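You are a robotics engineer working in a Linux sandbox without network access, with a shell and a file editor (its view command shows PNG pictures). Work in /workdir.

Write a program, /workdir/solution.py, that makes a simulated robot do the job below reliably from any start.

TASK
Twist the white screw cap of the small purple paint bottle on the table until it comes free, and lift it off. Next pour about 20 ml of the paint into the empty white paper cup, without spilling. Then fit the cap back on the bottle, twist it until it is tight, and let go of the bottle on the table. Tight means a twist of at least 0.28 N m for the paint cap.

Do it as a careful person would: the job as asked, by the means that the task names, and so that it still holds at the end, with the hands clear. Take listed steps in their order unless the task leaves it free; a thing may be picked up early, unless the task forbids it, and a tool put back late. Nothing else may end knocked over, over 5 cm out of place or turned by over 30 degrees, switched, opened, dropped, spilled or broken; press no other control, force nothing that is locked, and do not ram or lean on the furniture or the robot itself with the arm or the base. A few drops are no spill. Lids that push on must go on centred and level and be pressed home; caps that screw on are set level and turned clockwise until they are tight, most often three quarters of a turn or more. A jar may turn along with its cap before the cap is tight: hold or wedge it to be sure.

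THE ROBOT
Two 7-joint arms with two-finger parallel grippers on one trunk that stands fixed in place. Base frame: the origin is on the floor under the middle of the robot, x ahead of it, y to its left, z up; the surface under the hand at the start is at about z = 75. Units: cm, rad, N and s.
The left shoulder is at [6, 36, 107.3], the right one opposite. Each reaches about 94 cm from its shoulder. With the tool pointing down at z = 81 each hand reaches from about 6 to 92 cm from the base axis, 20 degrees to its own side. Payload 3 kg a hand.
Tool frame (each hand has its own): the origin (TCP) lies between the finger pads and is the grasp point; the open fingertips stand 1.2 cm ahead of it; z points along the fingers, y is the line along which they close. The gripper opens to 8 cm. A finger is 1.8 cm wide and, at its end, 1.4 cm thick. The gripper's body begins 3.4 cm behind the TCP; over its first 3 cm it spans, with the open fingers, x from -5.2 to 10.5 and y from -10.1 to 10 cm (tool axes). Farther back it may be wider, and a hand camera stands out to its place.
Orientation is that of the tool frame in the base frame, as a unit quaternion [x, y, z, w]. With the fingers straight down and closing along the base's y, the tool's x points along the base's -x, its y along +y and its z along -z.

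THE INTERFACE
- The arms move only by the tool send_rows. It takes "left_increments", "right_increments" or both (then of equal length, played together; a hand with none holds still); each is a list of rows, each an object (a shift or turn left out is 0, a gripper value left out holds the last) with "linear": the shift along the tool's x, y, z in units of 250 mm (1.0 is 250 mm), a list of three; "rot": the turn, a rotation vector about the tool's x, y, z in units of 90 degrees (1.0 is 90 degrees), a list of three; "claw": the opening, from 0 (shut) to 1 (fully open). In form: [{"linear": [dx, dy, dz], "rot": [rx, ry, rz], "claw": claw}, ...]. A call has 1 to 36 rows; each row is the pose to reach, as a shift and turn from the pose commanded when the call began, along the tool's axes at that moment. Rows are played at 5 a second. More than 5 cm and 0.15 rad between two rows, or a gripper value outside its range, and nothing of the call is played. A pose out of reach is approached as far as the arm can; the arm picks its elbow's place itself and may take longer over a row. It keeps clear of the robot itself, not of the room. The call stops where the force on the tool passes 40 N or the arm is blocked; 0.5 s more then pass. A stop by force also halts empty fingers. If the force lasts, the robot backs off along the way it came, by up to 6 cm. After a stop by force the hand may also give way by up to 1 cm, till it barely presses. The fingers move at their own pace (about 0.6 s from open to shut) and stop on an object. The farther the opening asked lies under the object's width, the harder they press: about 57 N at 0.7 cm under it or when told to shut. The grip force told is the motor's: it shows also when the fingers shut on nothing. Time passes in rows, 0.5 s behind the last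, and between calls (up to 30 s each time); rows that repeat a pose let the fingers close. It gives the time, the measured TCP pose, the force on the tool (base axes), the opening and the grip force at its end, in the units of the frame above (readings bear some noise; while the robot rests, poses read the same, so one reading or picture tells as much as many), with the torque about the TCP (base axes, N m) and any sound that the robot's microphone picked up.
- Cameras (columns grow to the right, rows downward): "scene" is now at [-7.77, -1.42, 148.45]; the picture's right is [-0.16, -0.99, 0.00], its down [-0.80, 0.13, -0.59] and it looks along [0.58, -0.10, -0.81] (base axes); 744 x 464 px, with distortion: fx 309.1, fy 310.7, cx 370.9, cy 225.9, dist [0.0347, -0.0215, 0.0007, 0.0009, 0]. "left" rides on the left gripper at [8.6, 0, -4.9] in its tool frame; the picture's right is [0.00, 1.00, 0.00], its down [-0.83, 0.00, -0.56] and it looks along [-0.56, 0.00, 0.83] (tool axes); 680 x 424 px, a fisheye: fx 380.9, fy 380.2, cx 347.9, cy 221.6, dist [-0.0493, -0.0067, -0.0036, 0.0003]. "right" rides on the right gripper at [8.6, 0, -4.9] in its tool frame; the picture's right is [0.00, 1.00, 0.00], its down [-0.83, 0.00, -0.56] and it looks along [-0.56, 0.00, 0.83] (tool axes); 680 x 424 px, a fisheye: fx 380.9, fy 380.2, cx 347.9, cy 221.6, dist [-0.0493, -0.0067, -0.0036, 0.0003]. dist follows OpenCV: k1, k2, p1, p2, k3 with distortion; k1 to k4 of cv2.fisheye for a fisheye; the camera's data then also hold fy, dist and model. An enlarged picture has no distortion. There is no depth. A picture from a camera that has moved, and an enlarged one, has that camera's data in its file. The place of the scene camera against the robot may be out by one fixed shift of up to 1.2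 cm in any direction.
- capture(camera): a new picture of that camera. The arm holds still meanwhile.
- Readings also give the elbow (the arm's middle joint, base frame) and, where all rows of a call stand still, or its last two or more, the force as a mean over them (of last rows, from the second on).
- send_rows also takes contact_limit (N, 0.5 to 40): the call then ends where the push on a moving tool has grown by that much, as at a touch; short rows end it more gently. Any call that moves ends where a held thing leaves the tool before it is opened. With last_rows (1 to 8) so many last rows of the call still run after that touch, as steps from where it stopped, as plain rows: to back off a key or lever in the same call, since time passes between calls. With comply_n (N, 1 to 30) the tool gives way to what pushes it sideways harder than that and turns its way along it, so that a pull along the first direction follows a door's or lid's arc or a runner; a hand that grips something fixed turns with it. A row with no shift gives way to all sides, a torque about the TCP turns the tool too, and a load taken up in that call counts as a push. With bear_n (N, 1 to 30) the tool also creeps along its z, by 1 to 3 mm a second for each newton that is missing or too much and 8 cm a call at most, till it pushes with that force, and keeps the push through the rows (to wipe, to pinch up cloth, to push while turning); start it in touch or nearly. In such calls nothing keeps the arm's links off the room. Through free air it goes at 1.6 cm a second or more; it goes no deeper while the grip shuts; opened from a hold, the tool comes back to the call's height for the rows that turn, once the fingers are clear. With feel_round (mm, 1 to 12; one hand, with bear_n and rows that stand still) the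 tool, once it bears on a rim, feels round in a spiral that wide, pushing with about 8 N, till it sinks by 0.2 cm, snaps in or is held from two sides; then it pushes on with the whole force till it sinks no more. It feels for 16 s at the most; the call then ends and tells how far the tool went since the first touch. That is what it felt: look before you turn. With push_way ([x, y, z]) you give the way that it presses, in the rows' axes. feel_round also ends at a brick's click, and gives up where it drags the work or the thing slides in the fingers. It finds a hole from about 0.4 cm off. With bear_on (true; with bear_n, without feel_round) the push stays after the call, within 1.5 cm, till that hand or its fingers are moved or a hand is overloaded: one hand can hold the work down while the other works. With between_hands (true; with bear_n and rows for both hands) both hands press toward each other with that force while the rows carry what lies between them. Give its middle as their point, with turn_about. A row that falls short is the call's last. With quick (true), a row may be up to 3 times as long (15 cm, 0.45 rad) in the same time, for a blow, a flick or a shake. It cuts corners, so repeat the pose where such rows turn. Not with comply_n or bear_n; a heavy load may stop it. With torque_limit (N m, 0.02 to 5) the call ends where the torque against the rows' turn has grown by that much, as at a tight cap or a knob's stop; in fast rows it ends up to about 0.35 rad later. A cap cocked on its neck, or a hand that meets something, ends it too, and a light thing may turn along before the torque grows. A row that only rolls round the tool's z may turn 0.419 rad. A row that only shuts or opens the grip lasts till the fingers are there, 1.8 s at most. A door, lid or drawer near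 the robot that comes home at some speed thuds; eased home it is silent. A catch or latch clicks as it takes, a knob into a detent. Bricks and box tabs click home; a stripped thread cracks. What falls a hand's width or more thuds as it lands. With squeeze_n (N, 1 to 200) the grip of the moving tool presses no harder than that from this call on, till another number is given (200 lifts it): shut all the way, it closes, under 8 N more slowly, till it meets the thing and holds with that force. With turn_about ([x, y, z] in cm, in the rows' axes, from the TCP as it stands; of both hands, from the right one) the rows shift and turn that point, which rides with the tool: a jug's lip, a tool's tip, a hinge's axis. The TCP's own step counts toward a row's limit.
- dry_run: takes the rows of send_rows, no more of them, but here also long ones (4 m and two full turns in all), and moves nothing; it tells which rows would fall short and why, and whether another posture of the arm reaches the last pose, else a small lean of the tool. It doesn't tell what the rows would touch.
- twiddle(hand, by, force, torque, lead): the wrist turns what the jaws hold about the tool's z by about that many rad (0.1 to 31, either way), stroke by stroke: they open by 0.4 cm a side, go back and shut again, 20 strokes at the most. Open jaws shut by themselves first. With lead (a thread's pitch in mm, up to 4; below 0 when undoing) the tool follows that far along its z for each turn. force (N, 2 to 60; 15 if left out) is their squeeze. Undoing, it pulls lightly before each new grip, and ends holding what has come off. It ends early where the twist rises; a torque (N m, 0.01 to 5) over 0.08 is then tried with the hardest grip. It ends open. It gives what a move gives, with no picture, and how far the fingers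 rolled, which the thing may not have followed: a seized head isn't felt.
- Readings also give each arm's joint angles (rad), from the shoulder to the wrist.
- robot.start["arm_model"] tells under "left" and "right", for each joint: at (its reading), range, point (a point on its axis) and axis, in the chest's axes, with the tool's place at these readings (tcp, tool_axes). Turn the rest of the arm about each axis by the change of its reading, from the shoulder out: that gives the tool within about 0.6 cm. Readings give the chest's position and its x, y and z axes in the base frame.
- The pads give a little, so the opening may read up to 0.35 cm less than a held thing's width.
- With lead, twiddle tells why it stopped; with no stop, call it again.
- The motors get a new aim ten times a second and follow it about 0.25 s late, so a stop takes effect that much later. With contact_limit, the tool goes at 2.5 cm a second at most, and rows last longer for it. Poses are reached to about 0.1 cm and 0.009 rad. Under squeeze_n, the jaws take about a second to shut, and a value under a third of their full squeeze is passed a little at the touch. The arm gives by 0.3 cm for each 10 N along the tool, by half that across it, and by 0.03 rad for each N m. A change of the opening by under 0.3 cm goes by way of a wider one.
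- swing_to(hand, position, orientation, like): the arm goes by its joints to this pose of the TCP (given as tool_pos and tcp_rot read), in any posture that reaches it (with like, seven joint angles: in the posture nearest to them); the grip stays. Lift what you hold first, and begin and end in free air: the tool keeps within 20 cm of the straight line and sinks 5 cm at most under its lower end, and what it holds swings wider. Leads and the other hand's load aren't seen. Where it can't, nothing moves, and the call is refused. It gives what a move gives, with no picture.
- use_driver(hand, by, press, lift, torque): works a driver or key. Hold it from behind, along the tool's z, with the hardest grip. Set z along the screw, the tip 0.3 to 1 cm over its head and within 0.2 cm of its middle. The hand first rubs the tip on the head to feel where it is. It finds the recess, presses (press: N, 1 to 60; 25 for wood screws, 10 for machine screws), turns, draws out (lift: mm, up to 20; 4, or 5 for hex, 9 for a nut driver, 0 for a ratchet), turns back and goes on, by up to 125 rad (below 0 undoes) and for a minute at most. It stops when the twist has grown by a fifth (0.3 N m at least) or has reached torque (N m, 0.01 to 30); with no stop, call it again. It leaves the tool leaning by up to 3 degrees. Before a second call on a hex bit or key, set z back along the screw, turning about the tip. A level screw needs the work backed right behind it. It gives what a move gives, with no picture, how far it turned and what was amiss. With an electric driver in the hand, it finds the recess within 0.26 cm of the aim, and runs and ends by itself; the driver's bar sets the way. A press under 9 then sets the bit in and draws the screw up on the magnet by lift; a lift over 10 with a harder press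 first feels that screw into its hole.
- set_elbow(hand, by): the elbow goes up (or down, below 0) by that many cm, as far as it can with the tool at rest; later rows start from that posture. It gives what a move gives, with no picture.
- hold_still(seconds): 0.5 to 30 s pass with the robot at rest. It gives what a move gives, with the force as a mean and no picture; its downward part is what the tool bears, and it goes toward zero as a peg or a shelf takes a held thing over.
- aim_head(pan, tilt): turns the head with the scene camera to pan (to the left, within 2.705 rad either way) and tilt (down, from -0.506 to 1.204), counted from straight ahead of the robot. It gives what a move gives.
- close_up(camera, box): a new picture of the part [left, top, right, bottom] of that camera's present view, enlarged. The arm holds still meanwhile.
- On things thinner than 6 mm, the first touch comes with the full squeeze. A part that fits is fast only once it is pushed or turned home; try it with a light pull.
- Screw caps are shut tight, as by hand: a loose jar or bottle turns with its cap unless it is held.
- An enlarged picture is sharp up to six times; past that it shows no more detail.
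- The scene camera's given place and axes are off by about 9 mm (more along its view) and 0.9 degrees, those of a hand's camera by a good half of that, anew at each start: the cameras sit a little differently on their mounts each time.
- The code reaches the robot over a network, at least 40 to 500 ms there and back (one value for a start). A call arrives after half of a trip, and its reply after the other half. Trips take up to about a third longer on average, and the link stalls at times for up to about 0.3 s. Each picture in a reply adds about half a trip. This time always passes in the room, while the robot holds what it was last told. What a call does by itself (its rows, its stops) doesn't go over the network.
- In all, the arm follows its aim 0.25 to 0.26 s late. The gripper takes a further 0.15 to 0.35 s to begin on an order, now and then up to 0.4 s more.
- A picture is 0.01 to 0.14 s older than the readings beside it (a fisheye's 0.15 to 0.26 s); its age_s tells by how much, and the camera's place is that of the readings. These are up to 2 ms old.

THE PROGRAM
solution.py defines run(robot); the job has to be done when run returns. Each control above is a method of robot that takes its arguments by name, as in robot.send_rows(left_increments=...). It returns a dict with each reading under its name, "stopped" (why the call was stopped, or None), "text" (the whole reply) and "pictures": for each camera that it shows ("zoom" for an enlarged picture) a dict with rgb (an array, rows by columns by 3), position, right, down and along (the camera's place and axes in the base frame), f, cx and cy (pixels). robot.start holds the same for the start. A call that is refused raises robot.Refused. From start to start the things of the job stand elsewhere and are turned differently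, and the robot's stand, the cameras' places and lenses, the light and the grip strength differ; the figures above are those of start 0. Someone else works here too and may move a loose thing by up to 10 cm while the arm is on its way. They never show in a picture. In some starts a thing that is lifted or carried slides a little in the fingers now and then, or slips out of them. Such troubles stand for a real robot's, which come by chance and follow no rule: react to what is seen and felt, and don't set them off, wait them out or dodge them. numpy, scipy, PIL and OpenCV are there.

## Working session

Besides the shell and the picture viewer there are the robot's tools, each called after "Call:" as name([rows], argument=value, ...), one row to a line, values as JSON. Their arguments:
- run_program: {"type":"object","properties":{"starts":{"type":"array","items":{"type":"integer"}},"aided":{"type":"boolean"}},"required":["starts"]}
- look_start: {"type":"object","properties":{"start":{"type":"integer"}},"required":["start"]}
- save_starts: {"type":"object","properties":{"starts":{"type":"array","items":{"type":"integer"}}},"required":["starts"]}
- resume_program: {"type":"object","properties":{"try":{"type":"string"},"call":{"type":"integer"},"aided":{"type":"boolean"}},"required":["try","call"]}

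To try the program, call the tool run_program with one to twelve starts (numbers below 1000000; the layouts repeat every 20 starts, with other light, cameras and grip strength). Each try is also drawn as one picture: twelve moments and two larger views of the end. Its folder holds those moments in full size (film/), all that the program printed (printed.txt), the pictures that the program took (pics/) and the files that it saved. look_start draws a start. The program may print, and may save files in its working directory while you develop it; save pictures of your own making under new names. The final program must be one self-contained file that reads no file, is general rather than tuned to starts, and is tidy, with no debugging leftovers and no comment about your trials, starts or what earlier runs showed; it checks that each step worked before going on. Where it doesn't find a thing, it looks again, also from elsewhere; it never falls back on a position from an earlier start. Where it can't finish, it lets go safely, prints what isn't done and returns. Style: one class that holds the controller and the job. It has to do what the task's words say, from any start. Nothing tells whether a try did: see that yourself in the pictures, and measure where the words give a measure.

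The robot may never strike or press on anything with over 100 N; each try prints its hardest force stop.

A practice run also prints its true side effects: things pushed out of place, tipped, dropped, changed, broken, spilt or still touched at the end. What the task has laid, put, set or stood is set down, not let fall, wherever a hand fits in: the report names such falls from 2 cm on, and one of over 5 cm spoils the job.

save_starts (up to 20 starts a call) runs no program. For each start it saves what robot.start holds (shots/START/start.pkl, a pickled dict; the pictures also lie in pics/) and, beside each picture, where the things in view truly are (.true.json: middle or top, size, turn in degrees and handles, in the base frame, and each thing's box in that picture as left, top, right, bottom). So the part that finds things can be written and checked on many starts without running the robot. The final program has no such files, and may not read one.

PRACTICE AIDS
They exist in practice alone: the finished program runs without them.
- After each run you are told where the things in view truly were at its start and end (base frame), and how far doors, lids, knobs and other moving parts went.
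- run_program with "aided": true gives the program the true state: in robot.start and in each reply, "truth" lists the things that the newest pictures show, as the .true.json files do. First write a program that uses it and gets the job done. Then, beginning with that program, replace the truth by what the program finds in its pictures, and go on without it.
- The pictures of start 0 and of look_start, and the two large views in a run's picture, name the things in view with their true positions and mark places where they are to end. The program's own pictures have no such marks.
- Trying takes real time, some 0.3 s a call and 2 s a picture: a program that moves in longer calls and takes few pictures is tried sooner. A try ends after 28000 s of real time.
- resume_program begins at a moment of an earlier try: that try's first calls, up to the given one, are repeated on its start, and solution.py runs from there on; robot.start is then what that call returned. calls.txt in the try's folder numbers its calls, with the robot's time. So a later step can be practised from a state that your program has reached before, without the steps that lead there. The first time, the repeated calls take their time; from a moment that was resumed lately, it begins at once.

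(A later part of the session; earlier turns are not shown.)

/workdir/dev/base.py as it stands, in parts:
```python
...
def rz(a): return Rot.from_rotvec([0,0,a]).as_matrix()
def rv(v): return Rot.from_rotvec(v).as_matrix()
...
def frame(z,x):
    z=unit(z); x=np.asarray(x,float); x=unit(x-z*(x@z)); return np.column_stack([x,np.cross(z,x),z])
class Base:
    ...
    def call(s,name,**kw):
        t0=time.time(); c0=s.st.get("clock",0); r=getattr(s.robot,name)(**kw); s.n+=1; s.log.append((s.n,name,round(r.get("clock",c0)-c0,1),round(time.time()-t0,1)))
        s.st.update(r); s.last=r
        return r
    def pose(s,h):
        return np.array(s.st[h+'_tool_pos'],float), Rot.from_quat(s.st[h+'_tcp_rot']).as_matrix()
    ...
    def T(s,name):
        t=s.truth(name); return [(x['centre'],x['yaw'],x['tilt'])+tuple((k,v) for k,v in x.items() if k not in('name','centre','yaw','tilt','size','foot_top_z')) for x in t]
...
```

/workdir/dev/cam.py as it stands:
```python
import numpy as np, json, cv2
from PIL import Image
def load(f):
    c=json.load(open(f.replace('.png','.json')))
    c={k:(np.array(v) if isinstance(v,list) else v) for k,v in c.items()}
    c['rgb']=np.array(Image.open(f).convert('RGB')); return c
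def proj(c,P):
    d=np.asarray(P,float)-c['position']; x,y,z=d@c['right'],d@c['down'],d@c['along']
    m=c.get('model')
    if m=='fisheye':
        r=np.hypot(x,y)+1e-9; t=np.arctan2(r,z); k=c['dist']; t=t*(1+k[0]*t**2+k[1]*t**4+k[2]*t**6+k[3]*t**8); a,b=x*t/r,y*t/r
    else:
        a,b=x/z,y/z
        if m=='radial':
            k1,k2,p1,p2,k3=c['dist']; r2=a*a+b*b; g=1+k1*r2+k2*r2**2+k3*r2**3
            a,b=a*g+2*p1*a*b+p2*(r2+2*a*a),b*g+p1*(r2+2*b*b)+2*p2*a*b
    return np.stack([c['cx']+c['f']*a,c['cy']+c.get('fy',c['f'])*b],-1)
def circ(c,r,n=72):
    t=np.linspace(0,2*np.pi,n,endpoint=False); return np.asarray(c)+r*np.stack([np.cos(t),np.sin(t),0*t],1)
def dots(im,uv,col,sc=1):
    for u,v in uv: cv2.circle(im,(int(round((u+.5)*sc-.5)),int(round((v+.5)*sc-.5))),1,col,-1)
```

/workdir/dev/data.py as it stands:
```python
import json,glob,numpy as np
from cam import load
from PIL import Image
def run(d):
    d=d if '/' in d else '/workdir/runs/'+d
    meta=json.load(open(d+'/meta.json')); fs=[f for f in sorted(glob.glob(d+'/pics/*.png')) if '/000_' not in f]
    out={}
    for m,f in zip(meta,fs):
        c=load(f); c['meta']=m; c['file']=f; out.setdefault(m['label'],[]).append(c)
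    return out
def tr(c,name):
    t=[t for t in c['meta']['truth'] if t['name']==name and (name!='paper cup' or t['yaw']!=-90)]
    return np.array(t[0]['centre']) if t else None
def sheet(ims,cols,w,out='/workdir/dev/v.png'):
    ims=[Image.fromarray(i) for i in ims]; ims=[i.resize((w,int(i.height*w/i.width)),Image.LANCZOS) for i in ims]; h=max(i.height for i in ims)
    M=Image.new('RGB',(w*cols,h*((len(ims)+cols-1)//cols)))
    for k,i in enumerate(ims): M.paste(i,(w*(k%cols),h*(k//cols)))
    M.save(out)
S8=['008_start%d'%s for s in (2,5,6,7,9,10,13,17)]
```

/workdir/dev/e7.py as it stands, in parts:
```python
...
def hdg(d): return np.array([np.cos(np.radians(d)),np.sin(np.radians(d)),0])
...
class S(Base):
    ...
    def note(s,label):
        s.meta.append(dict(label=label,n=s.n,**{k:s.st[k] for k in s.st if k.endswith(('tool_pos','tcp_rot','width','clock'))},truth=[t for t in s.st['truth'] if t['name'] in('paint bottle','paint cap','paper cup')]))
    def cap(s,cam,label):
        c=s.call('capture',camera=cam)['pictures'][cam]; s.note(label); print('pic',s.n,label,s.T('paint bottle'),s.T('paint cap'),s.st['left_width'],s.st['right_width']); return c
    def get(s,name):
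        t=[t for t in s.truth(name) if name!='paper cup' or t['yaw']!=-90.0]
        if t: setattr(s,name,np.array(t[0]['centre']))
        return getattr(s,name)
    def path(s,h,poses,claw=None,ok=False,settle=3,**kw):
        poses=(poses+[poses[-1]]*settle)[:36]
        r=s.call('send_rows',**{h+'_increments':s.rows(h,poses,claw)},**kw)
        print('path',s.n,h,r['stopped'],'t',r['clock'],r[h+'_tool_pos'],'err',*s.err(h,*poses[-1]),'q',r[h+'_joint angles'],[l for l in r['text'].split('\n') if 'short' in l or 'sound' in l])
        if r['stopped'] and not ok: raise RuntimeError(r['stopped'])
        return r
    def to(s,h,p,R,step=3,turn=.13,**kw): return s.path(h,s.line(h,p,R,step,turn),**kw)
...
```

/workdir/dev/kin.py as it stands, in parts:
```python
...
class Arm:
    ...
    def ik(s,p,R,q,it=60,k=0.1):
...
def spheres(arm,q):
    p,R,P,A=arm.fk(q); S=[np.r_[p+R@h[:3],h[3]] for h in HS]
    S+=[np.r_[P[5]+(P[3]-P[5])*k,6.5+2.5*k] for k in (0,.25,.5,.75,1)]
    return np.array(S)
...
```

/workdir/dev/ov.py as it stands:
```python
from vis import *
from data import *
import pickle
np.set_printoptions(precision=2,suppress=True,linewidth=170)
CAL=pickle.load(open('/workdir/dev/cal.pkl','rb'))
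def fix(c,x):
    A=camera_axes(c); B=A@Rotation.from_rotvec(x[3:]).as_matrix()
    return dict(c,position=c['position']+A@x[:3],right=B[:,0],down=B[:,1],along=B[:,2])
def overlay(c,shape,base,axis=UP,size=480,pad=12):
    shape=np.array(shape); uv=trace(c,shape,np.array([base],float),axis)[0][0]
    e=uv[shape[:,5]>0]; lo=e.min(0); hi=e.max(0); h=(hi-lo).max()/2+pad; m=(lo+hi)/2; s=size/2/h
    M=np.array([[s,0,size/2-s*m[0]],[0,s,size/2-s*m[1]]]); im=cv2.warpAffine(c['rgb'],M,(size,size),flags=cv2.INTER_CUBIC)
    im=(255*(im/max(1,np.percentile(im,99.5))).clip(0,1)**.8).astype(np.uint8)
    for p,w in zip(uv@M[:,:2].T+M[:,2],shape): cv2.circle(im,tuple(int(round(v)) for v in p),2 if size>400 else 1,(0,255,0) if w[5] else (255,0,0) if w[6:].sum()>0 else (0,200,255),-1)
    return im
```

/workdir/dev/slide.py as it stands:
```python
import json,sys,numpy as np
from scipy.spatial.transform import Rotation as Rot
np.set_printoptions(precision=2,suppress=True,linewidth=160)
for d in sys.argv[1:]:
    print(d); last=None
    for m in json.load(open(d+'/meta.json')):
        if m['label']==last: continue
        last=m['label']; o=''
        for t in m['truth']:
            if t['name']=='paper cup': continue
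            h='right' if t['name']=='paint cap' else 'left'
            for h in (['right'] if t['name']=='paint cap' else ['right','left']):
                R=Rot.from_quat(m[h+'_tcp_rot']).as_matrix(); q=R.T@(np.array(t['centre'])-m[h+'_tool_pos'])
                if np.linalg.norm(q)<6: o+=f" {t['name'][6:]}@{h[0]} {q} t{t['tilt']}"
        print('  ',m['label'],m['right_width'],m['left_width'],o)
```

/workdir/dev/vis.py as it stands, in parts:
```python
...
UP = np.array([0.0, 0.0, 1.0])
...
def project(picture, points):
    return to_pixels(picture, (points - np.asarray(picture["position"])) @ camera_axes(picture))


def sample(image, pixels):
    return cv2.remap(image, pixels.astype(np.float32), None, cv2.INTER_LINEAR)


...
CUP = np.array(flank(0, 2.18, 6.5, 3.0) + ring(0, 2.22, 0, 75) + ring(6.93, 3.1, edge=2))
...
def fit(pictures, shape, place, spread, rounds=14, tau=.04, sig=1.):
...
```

View /workdir/dev/v.png

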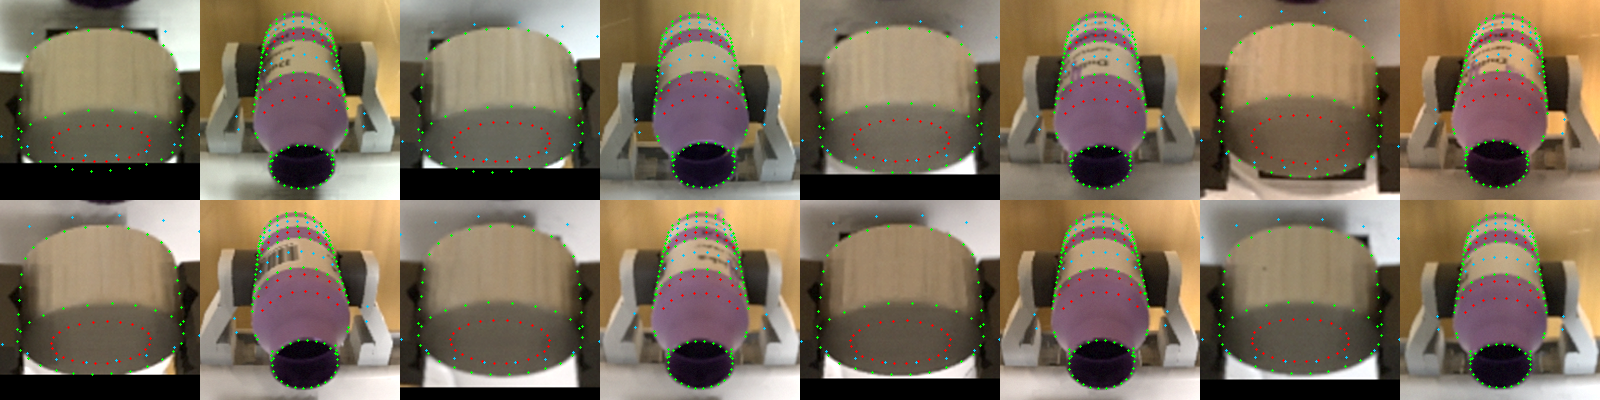

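```bash
cd /workdir/dev && python3 slide.py ../runs/008_start5 | grep -A30 capdown | cut -c1-70 | head -22; grep -h WEIGHT ../runs/008_start{5,7,10}/printed.txt; cat > t4.py <<'E'
from ov import *
import time
def level(c,cup):
    hs=np.arange(-.3,3.5,.02); to=np.arctan2(*(cup-c['position'])[[1,0]]); an=to+np.radians(np.arange(-40,41,5))
    r=2.18+.121*hs; P=cup+np.stack([np.outer(np.cos(an),r),np.outer(np.sin(an),r),np.outer(an*0+1,hs)],-1)
    l=np.log(sample(cv2.GaussianBlur(c['rgb'].astype(np.float32),(0,0),1),project(c,P))+6); p=l[...,0]+l[...,2]-2*l[...,1]
    dr=p[:,:-10]-p[:,10:]; i=dr.argmax(1); h=hs[i+5]; ok=(dr.max(1)>.15)&(p[:,:25].mean(1)>.5)
    return np.median(np.where(ok,h,.4))-.4,np.percentile(h,[20,80])-.4,np.median(dr.max(1)),np.median(p[:,:25]),P[np.arange(len(an)),i+5]
ims=[]
for d in ('008_start5','008_start7','008_start10'):
    R=run(d); R={k:[fix(c,CAL[d]) for c in v] for k,v in R.items()}; C=tr(R['cup'][0],'paper cup'); C[2]=75.3
    for cs in (R['cup'][1:],R['cup'],R['empty'],R['final']):
        x,f=fit(cs,CUP,lambda t:(C+t,UP),np.array([.3,.3,.1]),14,.02); print(d,x,round(f,2),cs[0]['rgb'].shape,cs[0]['f'])
    t0=R['pour68'][0]['meta']['clock']
    for k in R:
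        if k.startswith(('pour','final')) or k=='back':
            for c in R[k][:1 if k=='back' else 9]:
                h,pc,dr,p,P=level(c,C+x); print(' ',k,round(c['meta']['clock']-t0,1),round(h,2),pc,round(dr,2),round(p,2))
                if d=='008_start10':
                    im=c['rgb'].copy()
                    for u in project(c,P): cv2.circle(im,tuple(int(v) for v in u),2,(0,255,0),-1)
                    if k!='finalw': ims.append(im)
sheet(ims,7,230)
E
python3 t4.py
```

```text
   capdown 8.01 3.15  bottle@l [-0.22  0.02  0.05] t0
   cup 8.01 3.13  bottle@l [-0.05 -0.04  0.14] t0
   empty 8.01 3.13  bottle@l [-0.05 -0.03  0.04] t0
   t50 8.01 3.13  bottle@l [-0.04 -0.01  0.07] t50
   t50l 8.01 3.13  bottle@l [ 0.02 -0.05  0.13] t50
   t62 8.01 3.13  bottle@l [ 0.03 -0.02  0.09] t62
   pour68 8.01 3.13  bottle@l [-0.09 -0.07  0.17] t68
   pour72 8.01 3.13  bottle@l [-0.   -0.04  0.1 ] t72
   pour76 8.01 3.13  bottle@l [-0.06 -0.05  0.09] t76
   pour79 8.01 3.13  bottle@l [-0.05  0.01  0.13] t79
   pour82 8.01 3.13  bottle@l [-0.03  0.07  0.12] t82
   pour84 8.01 3.13  bottle@l [-0.04  0.01  0.15] t84
   pour86 8.01 3.13  bottle@l [-0.01 -0.03  0.1 ] t85
   pour87 8.01 3.12  bottle@l [0.02 0.   0.02] t87
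   pour88 8.01 3.12  bottle@l [-0.   -0.08  0.12] t88
   back 8.01 3.12  bottle@l [-0.02 -0.05  0.11] t53
   final 8.01 3.1  bottle@l [0.34 0.06 0.11] t0
   finalw 8.01 3.1  bottle@l [ 0.34 -0.04  0.11] t0
   back 8.01 3.1  bottle@l [0.32 0.   0.06] t0
   capfar 8.01 3.1  bottle@l [0.32 0.   0.06] t0
   capnear 8.01 3.1  bottle@l [0.32 0.   0.07] t0
   inhand 2.58 3.1  bottle@l [0.32 0.   0.07] t0 cap@r [0.04 0.02 0.56
WEIGHT [-0.01, -0.02, -0.44]
WEIGHT [-0.08, -0.01, -0.48]
WEIGHT [-0.01, -0.05, -0.44]
008_start5 [ 0.04 -0.03  0.03] 0.74 (424, 680, 3) 380.9
008_start5 [ 0.04 -0.02  0.02] 0.72 (424, 680, 3) 380.9
008_start5 [ 0.04 -0.05 -0.1 ] 0.61 (680, 680, 3) 1019.4
008_start5 [ 0.04 -0.04 -0.1 ] 0.61 (680, 680, 3) 1019.4
  pour68 0.0 0.0 [-0.02  0.22] 0.17 -0.1
  pour72 0.9 0.0 [0.06 0.1 ] 0.16 -0.1
  pour76 1.8 0.0 [0.04 0.08] 0.16 -0.1
  pour79 2.7 0.0 [0.04 0.24] 0.15 -0.1
  pour82 3.6 0.06 [-0.02  0.12] 0.7 0.66
  pour84 4.5 0.42 [0.36 0.49] 0.64 0.67
  pour86 5.4 0.5 [0.46 0.54] 0.6 0.69
  pour86 6.3 0.56 [0.54 0.61] 0.61 0.7
  pour87 7.2 0.72 [0.68 0.74] 0.63 0.69
  pour87 8.1 0.78 [0.78 0.88] 0.62 0.69
  pour88 9.0 0.92 [0.9  0.94] 0.61 0.69
  pour88 9.9 0.96 [0.9  1.04] 0.6 0.69
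  back 12.2 1.06 [1.02 1.06] 0.53 0.67
  final 48.3 1.04 [1.   1.06] 0.64 0.66
  finalw 48.3 1.06 [1.06 1.08] 0.29 0.68
008_start7 [-0.02 -0.   -0.11] 0.68 (424, 680, 3) 380.9
008_start7 [-0.03 -0.09 -0.02] 0.66 (424, 680, 3) 380.9
008_start7 [-0.05 -0.05 -0.07] 0.61 (680, 680, 3) 1014.7
008_start7 [-0.05 -0.06 -0.09] 0.66 (680, 680, 3) 1014.7
  pour68 0.0 0.0 [-0.02  1.38] 0.17 -0.06
  pour72 1.1 0.0 [-0.06  1.38] 0.19 -0.06
  pour76 2.2 0.0 [-0.04  1.36] 0.19 -0.09
  pour79 3.5 0.0 [-0.07  1.46] 0.17 -0.05
  pour82 4.5 0.12 [0.03 0.22] 0.66 0.6
  pour84 5.6 0.36 [0.3  0.38] 0.56 0.66
  pour86 6.7 0.46 [0.44 0.5 ] 0.61 0.51
  pour86 7.7 0.62 [0.58 0.62] 0.56 0.6
  pour87 8.8 0.0 [0.7  0.76] 0.6 0.47
  pour87 9.9 0.88 [0.84 0.94] 0.6 0.56
  pour88 11.0 0.98 [0.91 1.  ] 0.58 0.6
  pour88 12.1 0.92 [0.96 1.06] 0.57 0.49
  back 14.5 1.1 [1.06 1.16] 0.44 0.72
  final 50.5 1.04 [0.98 1.06] 0.54 0.75
  finalw 50.5 1.18 [1.1  1.32] 0.22 0.75
008_start10 [ 0.12  0.08 -0.12] 0.69 (424, 680, 3) 380.9
008_start10 [ 0.12  0.08 -0.12] 0.67 (424, 680, 3) 380.9
008_start10 [ 0.11  0.06 -0.16] 0.58 (680, 680, 3) 1019.4
008_start10 [ 0.12  0.11 -0.3 ] 0.64 (680, 680, 3) 1019.4
  pour68 0.0 0.0 [0.06 0.28] 0.14 -0.05
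  pour72 1.7 0.0 [0.06 0.34] 0.14 -0.05
  pour76 3.5 0.0 [0.06 0.32] 0.15 -0.05
  pour79 5.2 0.0 [-0.6   0.34] 0.19 -0.04
  pour82 6.8 0.28 [0.24 0.3 ] 0.66 0.72
  pour84 8.6 0.52 [0.48 0.56] 0.61 0.69
  pour86 10.3 0.68 [0.66 0.7 ] 0.59 0.72
  pour86 11.9 0.82 [0.8  0.86] 0.56 0.73
  pour87 13.6 0.94 [0.9  0.96] 0.58 0.67
  pour87 15.3 1.06 [1.04 1.08] 0.55 0.68
  pour88 17.0 1.16 [1.12 1.18] 0.57 0.73
  pour88 18.7 1.2 [1.18 1.22] 0.56 0.72
  back 21.8 1.2 [1.18 1.22] 0.55 0.73
  final 57.7 1.18 [1.16 1.22] 0.6 0.7
  finalw 57.7 1.22 [1.2  1.26] 0.26 0.71
```

View /workdir/dev/v.png

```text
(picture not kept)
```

```bash
cd /workdir; grep -n "hold_still" -A3 runs/008_start5/calls.txt; cat > dev/e8.py <<'E'
def go(s):
    RB=frame([0,-1,0],[0,0,-1]); c=s.cap('right','cup'); C=s.get('paper cup')+[0,0,3.6]; W=s.pose('left')[0]
    def zoom(label):
        d=C-[0,0,1]-c['position']; x,y,z=d@c['right'],d@c['down'],d@c['along']; r=np.hypot(x,y); t=np.arctan2(r,z); k=t*(1+c['dist'][0]*t*t)/r
        u,v=c['cx']+c['f']*x*k,c['cy']+c['f']*y*k
        s.call('close_up',camera='right',box=[int(u-75),int(v-75),int(u+75),int(v+75)]); s.note(label)
    hd=hdg(-110)
    def pp(deg,phi=-35):
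        t=np.radians(deg); R=rv(np.cross(UP,hd)*t)@frame(hd,-UP)@rv([np.radians(phi),0,0])
        lip=C+hd*.6+UP*max(2.4,1.3+8.8*np.cos(t))
        return lip-R@[-4.4,0,0]-1.*(hd*np.cos(t)-UP*np.sin(t)),R
    def weigh():
        for k in range(5): print('WEIGHT',s.call('hold_still',seconds=30)['left_mean force'])
    weigh(); zoom('one')
    s.to('left',*pp(50),step=2,turn=.07)
    s.path('left',[pp(d) for d in np.r_[np.arange(55,86,5),np.arange(87,111,1.)]])
    s.call('hold_still',seconds=5); zoom('pour')
    s.path('left',[pp(d) for d in np.arange(103,52,-7)])
    s.to('left',W,RB,step=2,turn=.07)
    weigh(); zoom('two')
E
cat dev/base.py dev/e7.py dev/e8.py > solution.py
```

```text
74:74 125.8 s hold_still
75-75 125.9 s close_up
76-76 126.0 s capture
77-77 129.7 s send_rows
```

Call:
resume_program(try="008_start5", call=73, aided=true)

```text
start 5: the program ran to its end; ended at 428 s after 19 calls; force stops 0; side effects: paint purple is still touched; picture: runs/009_start5/film.png
truly, at the start (base frame, cm): paint bottle middle [59.1, -18.6, 79.4], turned 96.0 degrees; paper cup middle [84.5, -2.0, 78.8], turned 78.0 degrees; fabric blossom middle [66.8, 23.8, 75.6], turned -65.0 degrees; pouring flap middle [77.7, -37.4, 84.7], turned to -0.0 degrees (shut 0.0, open 100.0); sifting flap middle [77.3, -35.0, 84.7], turned to -0.0 degrees (shut 0.0, open 100.0); paint cap middle [59.1, -18.6, 83.4], turned 96.0 degrees; fabric blossom middle [73.3, 23.9, 75.6], turned -15.0 degrees; paper plate middle [70.0, 27.2, 75.8], turned -90.0 degrees; fabric blossom middle [66.9, 30.4, 75.6], turned -90.0 degrees; paper cup middle [70.0, -46.5, 78.6], turned -90.0 degrees; fabric blossom middle [73.2, 30.3, 75.6], turned -40.0 degrees; pouring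 flap middle [82.3, -45.7, 84.7], turned to -0.0 degrees (shut 0.0, open 100.0); sifting flap middle [82.7, -43.3, 84.7], turned to -0.0 degrees (shut 0.0, open 100.0); craft stick middle [63.5, -37.0, 75.1], turned -78.0 degrees; lamp head middle [91.1, -12.5, 120.6], turned to 0.0 degrees (shut -40.0, open 40.0); glitter shaker middle [77.5, -36.2, 79.7], turned -82.0 degrees
truly, at the end (base frame, cm): paint bottle middle [47.1, 14.2, 94.6], turned 126.0 degrees; paper cup middle [84.5, -2.0, 78.8], turned 78.0 degrees; paper cup middle [92.6, -15.2, 78.8], turned -90.0 degrees; frosted plastic sheet middle [87.6, -10.7, 75.2], turned -85.0 degrees; craft mat middle [85.1, -7.4, 75.1], turned -90.0 degrees; sifting flap middle [77.3, -35.0, 84.7], turned to -0.0 degrees (shut 0.0, open 100.0); pouring flap middle [77.7, -37.4, 84.7], turned to -0.0 degrees (shut 0.0, open 100.0); glitter shaker middle [77.5, -36.2, 79.7], turned -82.0 degrees; jar lid middle [105.1, -11.5, 82.5], turned -93.0 degrees; glaze jar middle [105.1, -11.5, 78.9], turned -93.0 degrees; sifting flap middle [82.7, -43.3, 84.7], turned to -0.0 degrees (shut 0.0, open 100.0); fabric blossom middle [66.8, 23.8, 75.6], turned -65.0 degrees; pouring flap middle [82.3, -45.7, 84.7], turned to -0.0 degrees (shut 0.0, open 100.0); glitter shaker middle [82.5, -44.5, 79.7], turned -100.0 degrees; lamp head middle [91.1, -12.5, 120.6], turned to 0.0 degrees (shut -40.0, open 40.0); tool drawer middle [56.0, 21.0, 66.1], slid to 0.0 (shut 0.0, open 31.0)
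truly, parts that move: pouring flap turns from 0 (shut) to 100 (open) degrees: -0 at the start, -0 to -0 on the way, -0 at the end; sifting flap turns from 0 (shut) to 100 (open) degrees: -0 at the start, -0 to -0 on the way, -0 at the end; pouring flap turns from 0 (shut) to 100 (open) degrees: -0 at the start, -0 to -0 on the way, -0 at the end; sifting flap turns from 0 (shut) to 100 (open) degrees: -0 at the start, -0 to -0 on the way, -0 at the end; lamp head turns from -40 (shut) to 40 (open) degrees: 0 at the start, 0 to 0 on the way, 0 at the end; supply drawer slides from 0 (shut) to 310 (open) mm: 0 at the start, 0 to 0 on the way, 0 at the end; tool drawer slides from 0 (shut) to 310 (open) mm: 0 at the start, 0 to 0 on the way, 0 at the end; sifting flap turns from 0 (shut) to 100 (open) degrees: -0 at the start, -0 to -0 on the way, -0 at the end
```

```bash
cd /workdir/dev; grep "WEIGHT\|^path" ../runs/009_start5/printed.txt | cut -c1-170; cat > t5.py <<'E'
exec(open('t4.py').read().split('ims=[]')[0].replace('3.5,.02','4.5,.02'))
R=run('009_start5'); R={k:[fix(c,CAL['008_start5']) for c in v] for k,v in R.items()}; C=np.array([84.54,-2.03,75.3]); ims=[]
e=fix(run('008_start5')['empty'][0],CAL['008_start5'])
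for c in (e,R['one'][0],R['pour'][0],R['two'][0]):
    h,pc,dr,p,P=level(c,C); print(h,pc,dr,p); im=c['rgb'].copy()
    for u in project(c,P): cv2.circle(im,tuple(int(v) for v in u),2,(0,255,0),-1)
    ims.append(im)
sheet(ims,4,380)
E
python3 t5.py
```

```text
WEIGHT [0.02, -0.08, -0.4]
WEIGHT [-0.05, 0.0, -0.43]
WEIGHT [-0.01, -0.01, -0.44]
WEIGHT [-0.01, 0.01, -0.46]
WEIGHT [-0.01, 0.05, -0.46]
path 8 left None t 253.8 [85.51, 0.88, 87.15] err [0.157 0.328 0.144] [ 0.007 -0.003 -0.001] q [0.569, 1.162, -0.389, 0.99, 1.518, 0.752, -2.229] []
path 9 left None t 261.1 [85.56, 1.11, 87.19] err [ 0.032 -0.11   0.055] [-0.003 -0.002  0.006] q [0.984, 1.41, -1.023, 1.014, 0.871, 0.543, -1.77] []
path 12 left None t 269.6 [85.74, 1.32, 87.15] err [-0.027  0.014 -0.055] [ 0.002 -0.    -0.005] q [0.586, 1.162, -0.41, 0.993, 1.466, 0.716, -2.215] []
path 13 left None t 275.0 [47.09, 14.3, 95.94] err [-0.04 -0.18  0.11] [0.002 0.004 0.002] q [0.312, 0.239, -0.29, 2.513, 1.625, 1.623, -2.744] []
WEIGHT [0.0, 0.0, -0.14]
WEIGHT [-0.01, -0.01, -0.16]
WEIGHT [0.01, 0.01, -0.13]
WEIGHT [0.02, 0.0, -0.22]
WEIGHT [0.03, -0.02, -0.16]
0.0 [-0.06  3.56] 0.17173862 -0.10099125
0.9000000000000014 [0.88 0.92] 0.6399479 0.65342236
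2.280000000000003 [2.26 2.3 ] 0.6915674 0.7014303
2.360000000000003 [2.34 2.38] 0.6609783 0.6890526
```

View /workdir/dev/v.png

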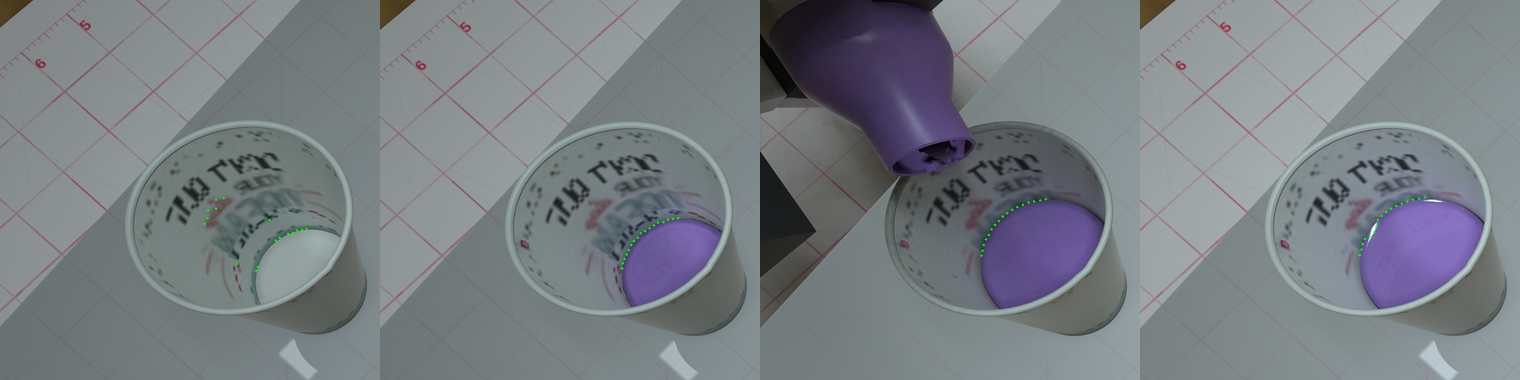

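```bash
cd /workdir/dev && cat > k7.py <<'E'
from kin import *
L=Arm('left'); Rr=Arm('right'); UP=np.array([0,0,1.])
def hdg(d): return np.array([np.cos(np.radians(d)),np.sin(np.radians(d)),0])
RB=frame([0,-1,0],[0,0,-1]); q0=[0.31,.24,-.29,2.51,1.62,1.62,-2.74]
for p in ([47,30,100],[44,44,104],[42,46,106],[40,0,88.5],[40,10,88.5],[40,28,98],[43,10,88.5]):
    q,e,m=L.path(q0,np.array(p,float),RB); print(p,q.round(2),round(e,3),round(m,2))
def pp(C,h,phi,deg):
    hd=hdg(h); t=np.radians(deg); R=rv(np.cross(UP,hd)*t)@frame(hd,-UP)@rv([np.radians(phi),0,0])
    lip=C+hd*.6+UP*max(2.4,1.3+8.8*np.cos(t))
    return lip-R@[-4.7,0,0]-1.*(hd*np.cos(t)-UP*np.sin(t)),R
print('max cup distance from left shoulder by azimuth -15,-30,-45')
for h,phi in ((-110,-35),(-110,-50),(-110,-60),(-90,-35),(-90,-50),(-130,-50)):
    o=[]
    for az in (-15,-30,-45):
        q,_,_=L.path(q0,*pp(np.array([6,36,82.4])+hdg(az)*84,h,phi,60),n=8); best=0
        for d in range(86,104,2):
            C=np.array([6,36,82.4])+hdg(az)*d; q,e1,m=L.ik(*pp(C,h,phi,60),q,it=40); q2,e2,m=L.ik(*pp(C,h,phi,92),q,it=40)
            if max(e1,e2)>.01: break
            best=d; S=spheres(L,q2); S1=spheres(L,q)
        o.append((best,round((S[:,2]-S[:,3]).min(),1),round((S1[:,2]-S1[:,3]).min(),1)))
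    print(h,phi,np.array(o).tolist())
print('viewer: max cup distance from right shoulder by azimuth 10,25,40')
for lean,off in ((40,11.5),(55,13)):
  RV=frame(hdg(35)*np.sin(np.radians(lean))-UP*np.cos(np.radians(lean)),-UP)@rz(np.radians(172)); o=[]
  for az in (10,25,40):
    q=[-0.578, 0.941, 0.805, 1.691, -0.775, 0.201, -3.37]
    for d in range(84,112,2):
        C=np.array([6,-36,82.4])+hdg(az)*d; q,e,m=Rr.ik(C+hdg(-90)*off+UP*18-RV@[8.6,0,-4.9],RV,q,it=40)
        if e>.01: break
    o.append(d-2)
  print(lean,o)
E
python3 k7.py
```

```text
[47, 30, 100] [-0.06  0.18 -0.33  2.45  1.26  1.8  -2.67] 0.0 0.52
[44, 44, 104] [-0.28  0.21 -0.44  2.28  1.01  2.05 -2.65] 0.0 0.51
[42, 46, 106] [-0.28  0.17 -0.51  2.28  0.96  2.1  -2.63] 0.0 0.49
[40, 0, 88.5] [ 0.38  0.41  0.06  2.53  1.99  1.46 -2.97] 0.0 0.48
[40, 10, 88.5] [ 0.23  0.37 -0.06  2.62  1.74  1.57 -2.99] 0.0 0.42
[40, 28, 98] [-0.01  0.08 -0.38  2.66  1.22  1.75 -2.77] 0.0 0.38
[43, 10, 88.5] [ 0.2   0.4  -0.05  2.54  1.73  1.56 -2.94] 0.0 0.5
max cup distance from left shoulder by azimuth -15,-30,-45
-110 -35 [[88.0, 83.2, 83.6], [90.0, 83.2, 83.6], [90.0, 83.2, 83.6]]
-110 -50 [[90.0, 81.2, 82.1], [92.0, 81.2, 82.1], [92.0, 81.2, 82.1]]
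-110 -60 [[90.0, 79.6, 80.7], [92.0, 79.6, 80.7], [92.0, 79.6, 80.7]]
-90 -35 [[90.0, 83.2, 83.6], [90.0, 83.2, 83.6], [90.0, 83.2, 83.6]]
-90 -50 [[92.0, 81.2, 82.1], [92.0, 81.2, 82.1], [92.0, 81.2, 82.1]]
-130 -50 [[86.0, 81.2, 82.1], [90.0, 81.2, 82.1], [92.0, 81.2, 82.1]]
viewer: max cup distance from right shoulder by azimuth 10,25,40
40 [88, 98, 102]
55 [84, 96, 100]
```

```bash
cd /workdir/dev && cat > main.py <<'E'
"""Open the purple paint bottle, pour about 20 ml into the white cup and screw the cap back on.

The right hand lifts the bottle by its cap and the left hand takes it round the middle, so that the
cap is turned in the air. The right hand lays the cap down and watches the level in the cup while
the left hand pours. Things are found by laying their outlines over the pictures.
Units: cm, N and s; headings, yaws and tilts are in degrees, other angles in rad.
"""
from collections import namedtuple

import cv2
import numpy as np
from scipy.spatial.transform import Rotation

UP = np.array([0.0, 0.0, 1.0])
TABLE = 75.0
SIDE = {"left": 1, "right": -1}
SHOULDER = {hand: np.array([6.0, 36.0 * side]) for hand, side in SIDE.items()}
DOWNWARD_REACH = 78.0
WORK_CENTRE, WORK_HALF = np.array([64.0, 0.0, TABLE]), (36, 42)

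# Heights on the bottle, from its foot.
BODY_GRIP, CAP_SEAT, MOUTH, TOP_GRIP = 4.0, 7.52, 8.73, 9.0
MOUTH_RADIUS = 1.0
THREAD_PITCH = 0.4
LEAST_TURN = 3.8  # a cap that binds sooner than this is cocked
TIGHT_TORQUE, LEAST_TORQUE = 0.43, 0.33
STROKE_YAWS = (-62, 245)  # the right wrist's range over the holder

CUP_HEIGHT, CUP_FLOOR, CUP_RADIUS, CUP_TAPER = 7.1, 0.38, 2.18, 0.121
PAINT_DOME = 0.22  # thick paint is this much deeper than its edge shows
DOSE = 20.0
READY_TILT, FIRST_TILT, MOST_TILT = 60, 78, 110


class Setback(Exception):
    """A step did not work and may be tried again."""


# A body of revolution: its marks, the foot of its axis and the way of its axis.
Thing = namedtuple("Thing", "shape base axis")


# ---------------------------------------------------------------- geometry


def unit(vector):
    return vector / (np.linalg.norm(vector, axis=-1, keepdims=True) + 1e-12)


def heading(degrees):
    return np.array([np.cos(np.radians(degrees)), np.sin(np.radians(degrees)), 0.0])


def turn(vector):
    return Rotation.from_rotvec(vector).as_matrix()


def frame(z, x):
    """Tool axes with the fingers along z and the camera's side as near to x as can be."""
    x = unit(x - z * (x @ z))
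    return np.column_stack([x, np.cross(z, x), z])


def from_above(yaw, axis=UP):
    return frame(-axis, -heading(yaw))


def at_height(point, z):
    return np.array([point[0], point[1], z])


def grid(centre, half, step):
    x, y = np.meshgrid(*(np.arange(-h, h + step / 2, step) for h in np.broadcast_to(half, 2)))
    return centre + np.stack([x, y, np.zeros_like(x)], -1).reshape(-1, 3)


# The left hand holds the bottle from the side, with its camera below, out of the right hand's way.
HOLDING = frame(heading(-90), -UP)
POUR_WAY = heading(-110)
POURING = frame(POUR_WAY, -UP) @ turn([np.radians(-35), 0, 0])
WATCHING = frame(unit(0.84 * heading(35) - UP), -UP) @ turn([0, 0, np.radians(172)])
CAMERA_ON_TOOL = np.array([8.6, 0.0, -4.9])


# ---------------------------------------------------------------- shapes
# A mark is a point of a body: height, radius, angle from the side that faces the camera, slope of
# the wall, whether it lies on the silhouette, and how much an edge, purple or grey counts there.


def ring(height, radius, first=0, last=180, edge=1.0, purple=0.0, grey=0.0):
    angles = np.radians(np.arange(first + 7.5, last, 15))
    return [(height, radius, side * a, 0, 0, edge, purple, grey) for a in angles for side in (-1, 1)]


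def tint(height, radius, first=0, last=180, **colour):
    return ring(height, radius, first, last, edge=0, **colour)


def flank(low, low_radius, high, high_radius, count):
    slope = (high_radius - low_radius) / (high - low)
    heights = low + (np.arange(count) + 0.5) * (high - low) / count
    return [(h, low_radius + slope * (h - low), side, slope, 1, 1, 0, 0) for h in heights for side in (-1, 1)]


BODY_MARKS = (
    flank(0.1, 1.7, 6.4, 1.7, 14)
    + flank(6.5, 1.68, 7.0, 1.53, 2)
    + [mark for height in (0.1, 0.6, 1.97, 3.18, 5.77) for mark in ring(height, 1.69, 0, 75)]
    + [mark for band in ((2.6, 1.7), (6.3, 1.7), (7.0, 1.5)) for mark in tint(*band, 0, 60, purple=1)]
    + [mark for label in (1.3, 4.5) for mark in tint(label, 1.7, 0, 60, purple=-1)]
    + tint(6.4, 2.3, 75, 105, purple=-2)
)
CAP_TOP = CAP_SEAT + 1.46
CAP_MARKS = flank(CAP_SEAT, 1.35, CAP_TOP, 1.35, 5) + ring(CAP_SEAT, 1.33, 0, 75) + ring(CAP_TOP, 1.33)
SHUT_BOTTLE = np.array(BODY_MARKS + CAP_MARKS + tint(CAP_TOP, 0.7, purple=-0.5))
OPEN_BOTTLE = np.array(BODY_MARKS + flank(8.0, 0.98, 8.6, 0.98, 3) + ring(MOUTH, 0.96))
# The loose cap keeps the bottle's heights, so its base is where the bottle's foot would be.
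CAP = np.array(CAP_MARKS + tint(CAP_TOP, 0.8, grey=0.7) + tint(CAP_SEAT + 0.7, 2.4, grey=-0.3))
CAP_ON_TABLE = TABLE - CAP_SEAT - 0.1
CUP = np.array(flank(0, CUP_RADIUS, 6.5, 3.0, 14) + ring(0, 2.22, 0, 75) + ring(6.93, 3.1, edge=2))
CUP_LINING = np.array([m for h in (3.5, 4.5, 5.5, 6.3) for m in tint(h, CUP_RADIUS + CUP_TAPER * h, 105)])


# ---------------------------------------------------------------- pictures


def camera_axes(picture):
    return np.column_stack([picture[key] for key in ("right", "down", "along")])


def remount(picture, mount):
    """The picture with its camera shifted and turned, in its own axes, by the six numbers of mount."""
    axes = camera_axes(picture)
    right, down, along = (axes @ turn(mount[3:])).T
    return dict(picture, position=picture["position"] + axes @ mount[:3], right=right, down=down, along=along)


def to_pixels(picture, points):
    """Pixels of points given in the camera's axes."""
    x, y, z = np.moveaxis(points, -1, 0)
    radius = np.hypot(x, y) + 1e-9
    if picture.get("model") == "fisheye":
        spread, terms = np.arctan2(radius, z), picture["dist"]
    else:
        spread, terms = np.minimum(radius / np.maximum(z, 1e-3), 1.8), picture.get("dist", ())[:2]
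    scale = spread * np.polyval([*terms[::-1], 1], spread**2) / radius
    fx, fy = picture["f"], picture.get("fy", picture["f"])
    return np.stack([picture["cx"] + fx * x * scale, picture["cy"] + fy * y * scale], -1)


def project(picture, points):
    return to_pixels(picture, (points - picture["position"]) @ camera_axes(picture))


def sample(image, pixels):
    return cv2.remap(image, pixels.astype(np.float32), None, cv2.INTER_LINEAR)


def blur(image, pixels):
    return cv2.GaussianBlur(image, (0, 0), pixels)


def log_colours(picture):
    return np.log(blur(np.float32(picture["rgb"]), 1) + 6)


def cues(picture):
    """For each pixel: the doubled direction of an edge (two numbers), how purple and how grey it is."""
    colours = log_colours(picture)
    red, green, blue = np.moveaxis(colours, -1, 0)
    dy, dx = np.gradient(np.dstack([colours.mean(2), red - blue, red + blue - 2 * green]), axis=(0, 1))
    xx, yy, xy = (dx * dx).sum(2), (dy * dy).sum(2), (dx * dy).sum(2)
    strength = xx + yy + 0.02**2
    purple = np.clip((np.minimum(blue - green, 2 * (red - green)) - 0.1) / 0.2, 0, 1)
    grey = np.clip(1 - np.ptp(colours, axis=2), 0, 1)
    return np.dstack([(yy - xx) / strength, -2 * xy / strength, purple, grey])


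def trace(picture, things, mounts=None):
    """Pixels of a shape's marks, and the ways of its outline there, for many poses at once."""
    axes = camera_axes(picture)
    base = np.atleast_2d(things.base - picture["position"]) @ axes
    axis = np.broadcast_to(things.axis, base.shape) @ axes
    if mounts is not None:
        base = base - mounts[:, :3]
        base, axis = base - np.cross(mounts[:, 3:], base), axis - np.cross(mounts[:, 3:], axis)
    above = -(base * axis).sum(1, keepdims=True)
    front = -base - above * axis
    away = np.linalg.norm(front, axis=1, keepdims=True) + 1e-9
    local = np.stack([front / away, np.cross(axis, front / away), axis], 1)
    height, radius, angle, slope, on_flank = things.shape.T[:5]
    grazing = np.arccos(np.clip((radius + slope * (above - height)) / away, -1, 1))
    angle = np.where(on_flank, angle * grazing, angle)
    cos, sin, one = np.cos(angle), np.sin(angle), np.ones_like(angle)
    points = base[:, None] + np.dstack([radius * cos, radius * sin, height * one]) @ local
    along = np.where(on_flank[:, None], np.dstack([slope * cos, slope * sin, one]), np.dstack([-sin, cos, 0 * one]))
    pixels = to_pixels(picture, points)
    return pixels, unit(to_pixels(picture, points + 0.02 * along @ local) - pixels)


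def agreement(picture, cue, things, mounts=None):
    """How well each pose of a shape matches the picture: 0 for chance, 1 for a perfect match."""
    pixels, way = trace(picture, things, mounts)
    seen = sample(cue, pixels)
    u, v = way[..., 0], way[..., 1]
    edge = seen[..., 0] * (u * u - v * v) + seen[..., 1] * 2 * u * v
    weights = things.shape.T[5:]
    return (edge @ weights[0] + seen[..., 2] @ weights[1] + seen[..., 3] @ weights[2]) / weights.clip(0).sum()


def search(picture, things, step):
    """Agreement of each of very many poses on the table, which lie step apart."""
    pixels_per_cm = picture["f"] / (picture["position"][2] - TABLE)
    cue = blur(cues(picture), max(0.8, 0.3 * step * pixels_per_cm))
    axes = np.broadcast_to(things.axis, things.base.shape)
    pixels = project(picture, things.base + axes * things.shape[:, 0].mean())
    in_view = np.flatnonzero(((pixels > 0) & (pixels < cue.shape[1::-1])).all(1))
    scores = np.zeros(len(axes))
    for first in range(0, len(in_view), 1500):
        part = in_view[first : first + 1500]
        scores[part] = agreement(picture, cue, Thing(things.shape, things.base[part], axes[part]))
    return scores


def refine(pictures, thing, shift, lean=(0, 0, 0), mount=(0,) * 6, axes=np.eye(3)):
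    """Fit a thing's pose, and perhaps the camera's mount, to pictures by the cross-entropy method.

    shift and lean (along and about axes) and mount tell how far each may well be off.
    Returns the thing, its agreement with the worst picture and the mount's correction.
    """
    spread = np.r_[shift, lean, mount]
    scales = np.diag(spread)[spread > 0]
    middle = thing.shape[:, 0].mean()

    def posed(trials):
        change = trials @ scales
        axis = unit(thing.axis + np.cross(change[:, 3:6] @ axes.T, thing.axis))
        base = thing.base + change[:, :3] @ axes.T + middle * (thing.axis - axis)
        return Thing(thing.shape, base, axis), change[:, 6:]

    rng, size = np.random.default_rng(0), len(scales)
    views = [(picture, cues(picture)) for picture in pictures]
    mean, covariance = np.zeros(size), np.eye(size)
    for pixels in np.geomspace(6, 1, 6 + 2 * size):
        trials = rng.multivariate_normal(mean, covariance, 50 * size)
        scores = np.array([agreement(picture, blur(cue, pixels), *posed(trials)) for picture, cue in views])
        order = np.argsort(0.002 * (trials**2).sum(1) - scores.mean(0))
        best = trials[order[: len(order) // 8]] - mean
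        mean, covariance = mean + best.mean(0), 0.25 * covariance + 0.75 * best.T @ best / len(best)
    fitted, mounts = posed(mean[None])
    return Thing(thing.shape, fitted.base[0], fitted.axis[0]), scores[:, order[0]].min(), mounts[0]


def best_pose(picture, things, step, least):
    scores = search(picture, things, step)
    best = scores.argmax()
    if scores[best] < least:
        return None
    return Thing(things.shape, things.base[best], np.broadcast_to(things.axis, things.base.shape)[best])


def find_bottle(picture, shape, centre=WORK_CENTRE, half=WORK_HALF):
    """The bottle, standing or lying on the table, or None."""
    feet = grid(at_height(centre, TABLE), half, 0.5)
    shoulders = feet + 1.7 * UP
    purple = blur(cues(picture)[..., 2], 2)
    on_purple = sample(purple, project(picture, shoulders)[None])[0] > 0.5
    ways = np.array([heading(degrees) for degrees in range(0, 360, 8)])
    lying = (shoulders[on_purple, None] - 6.6 * ways).reshape(-1, 3)
    axes = np.vstack([np.tile(UP, (len(feet), 1)), np.tile(ways, (on_purple.sum(), 1))])
    return best_pose(picture, Thing(shape, np.vstack([feet, lying]), axes), 0.5, 0.35)


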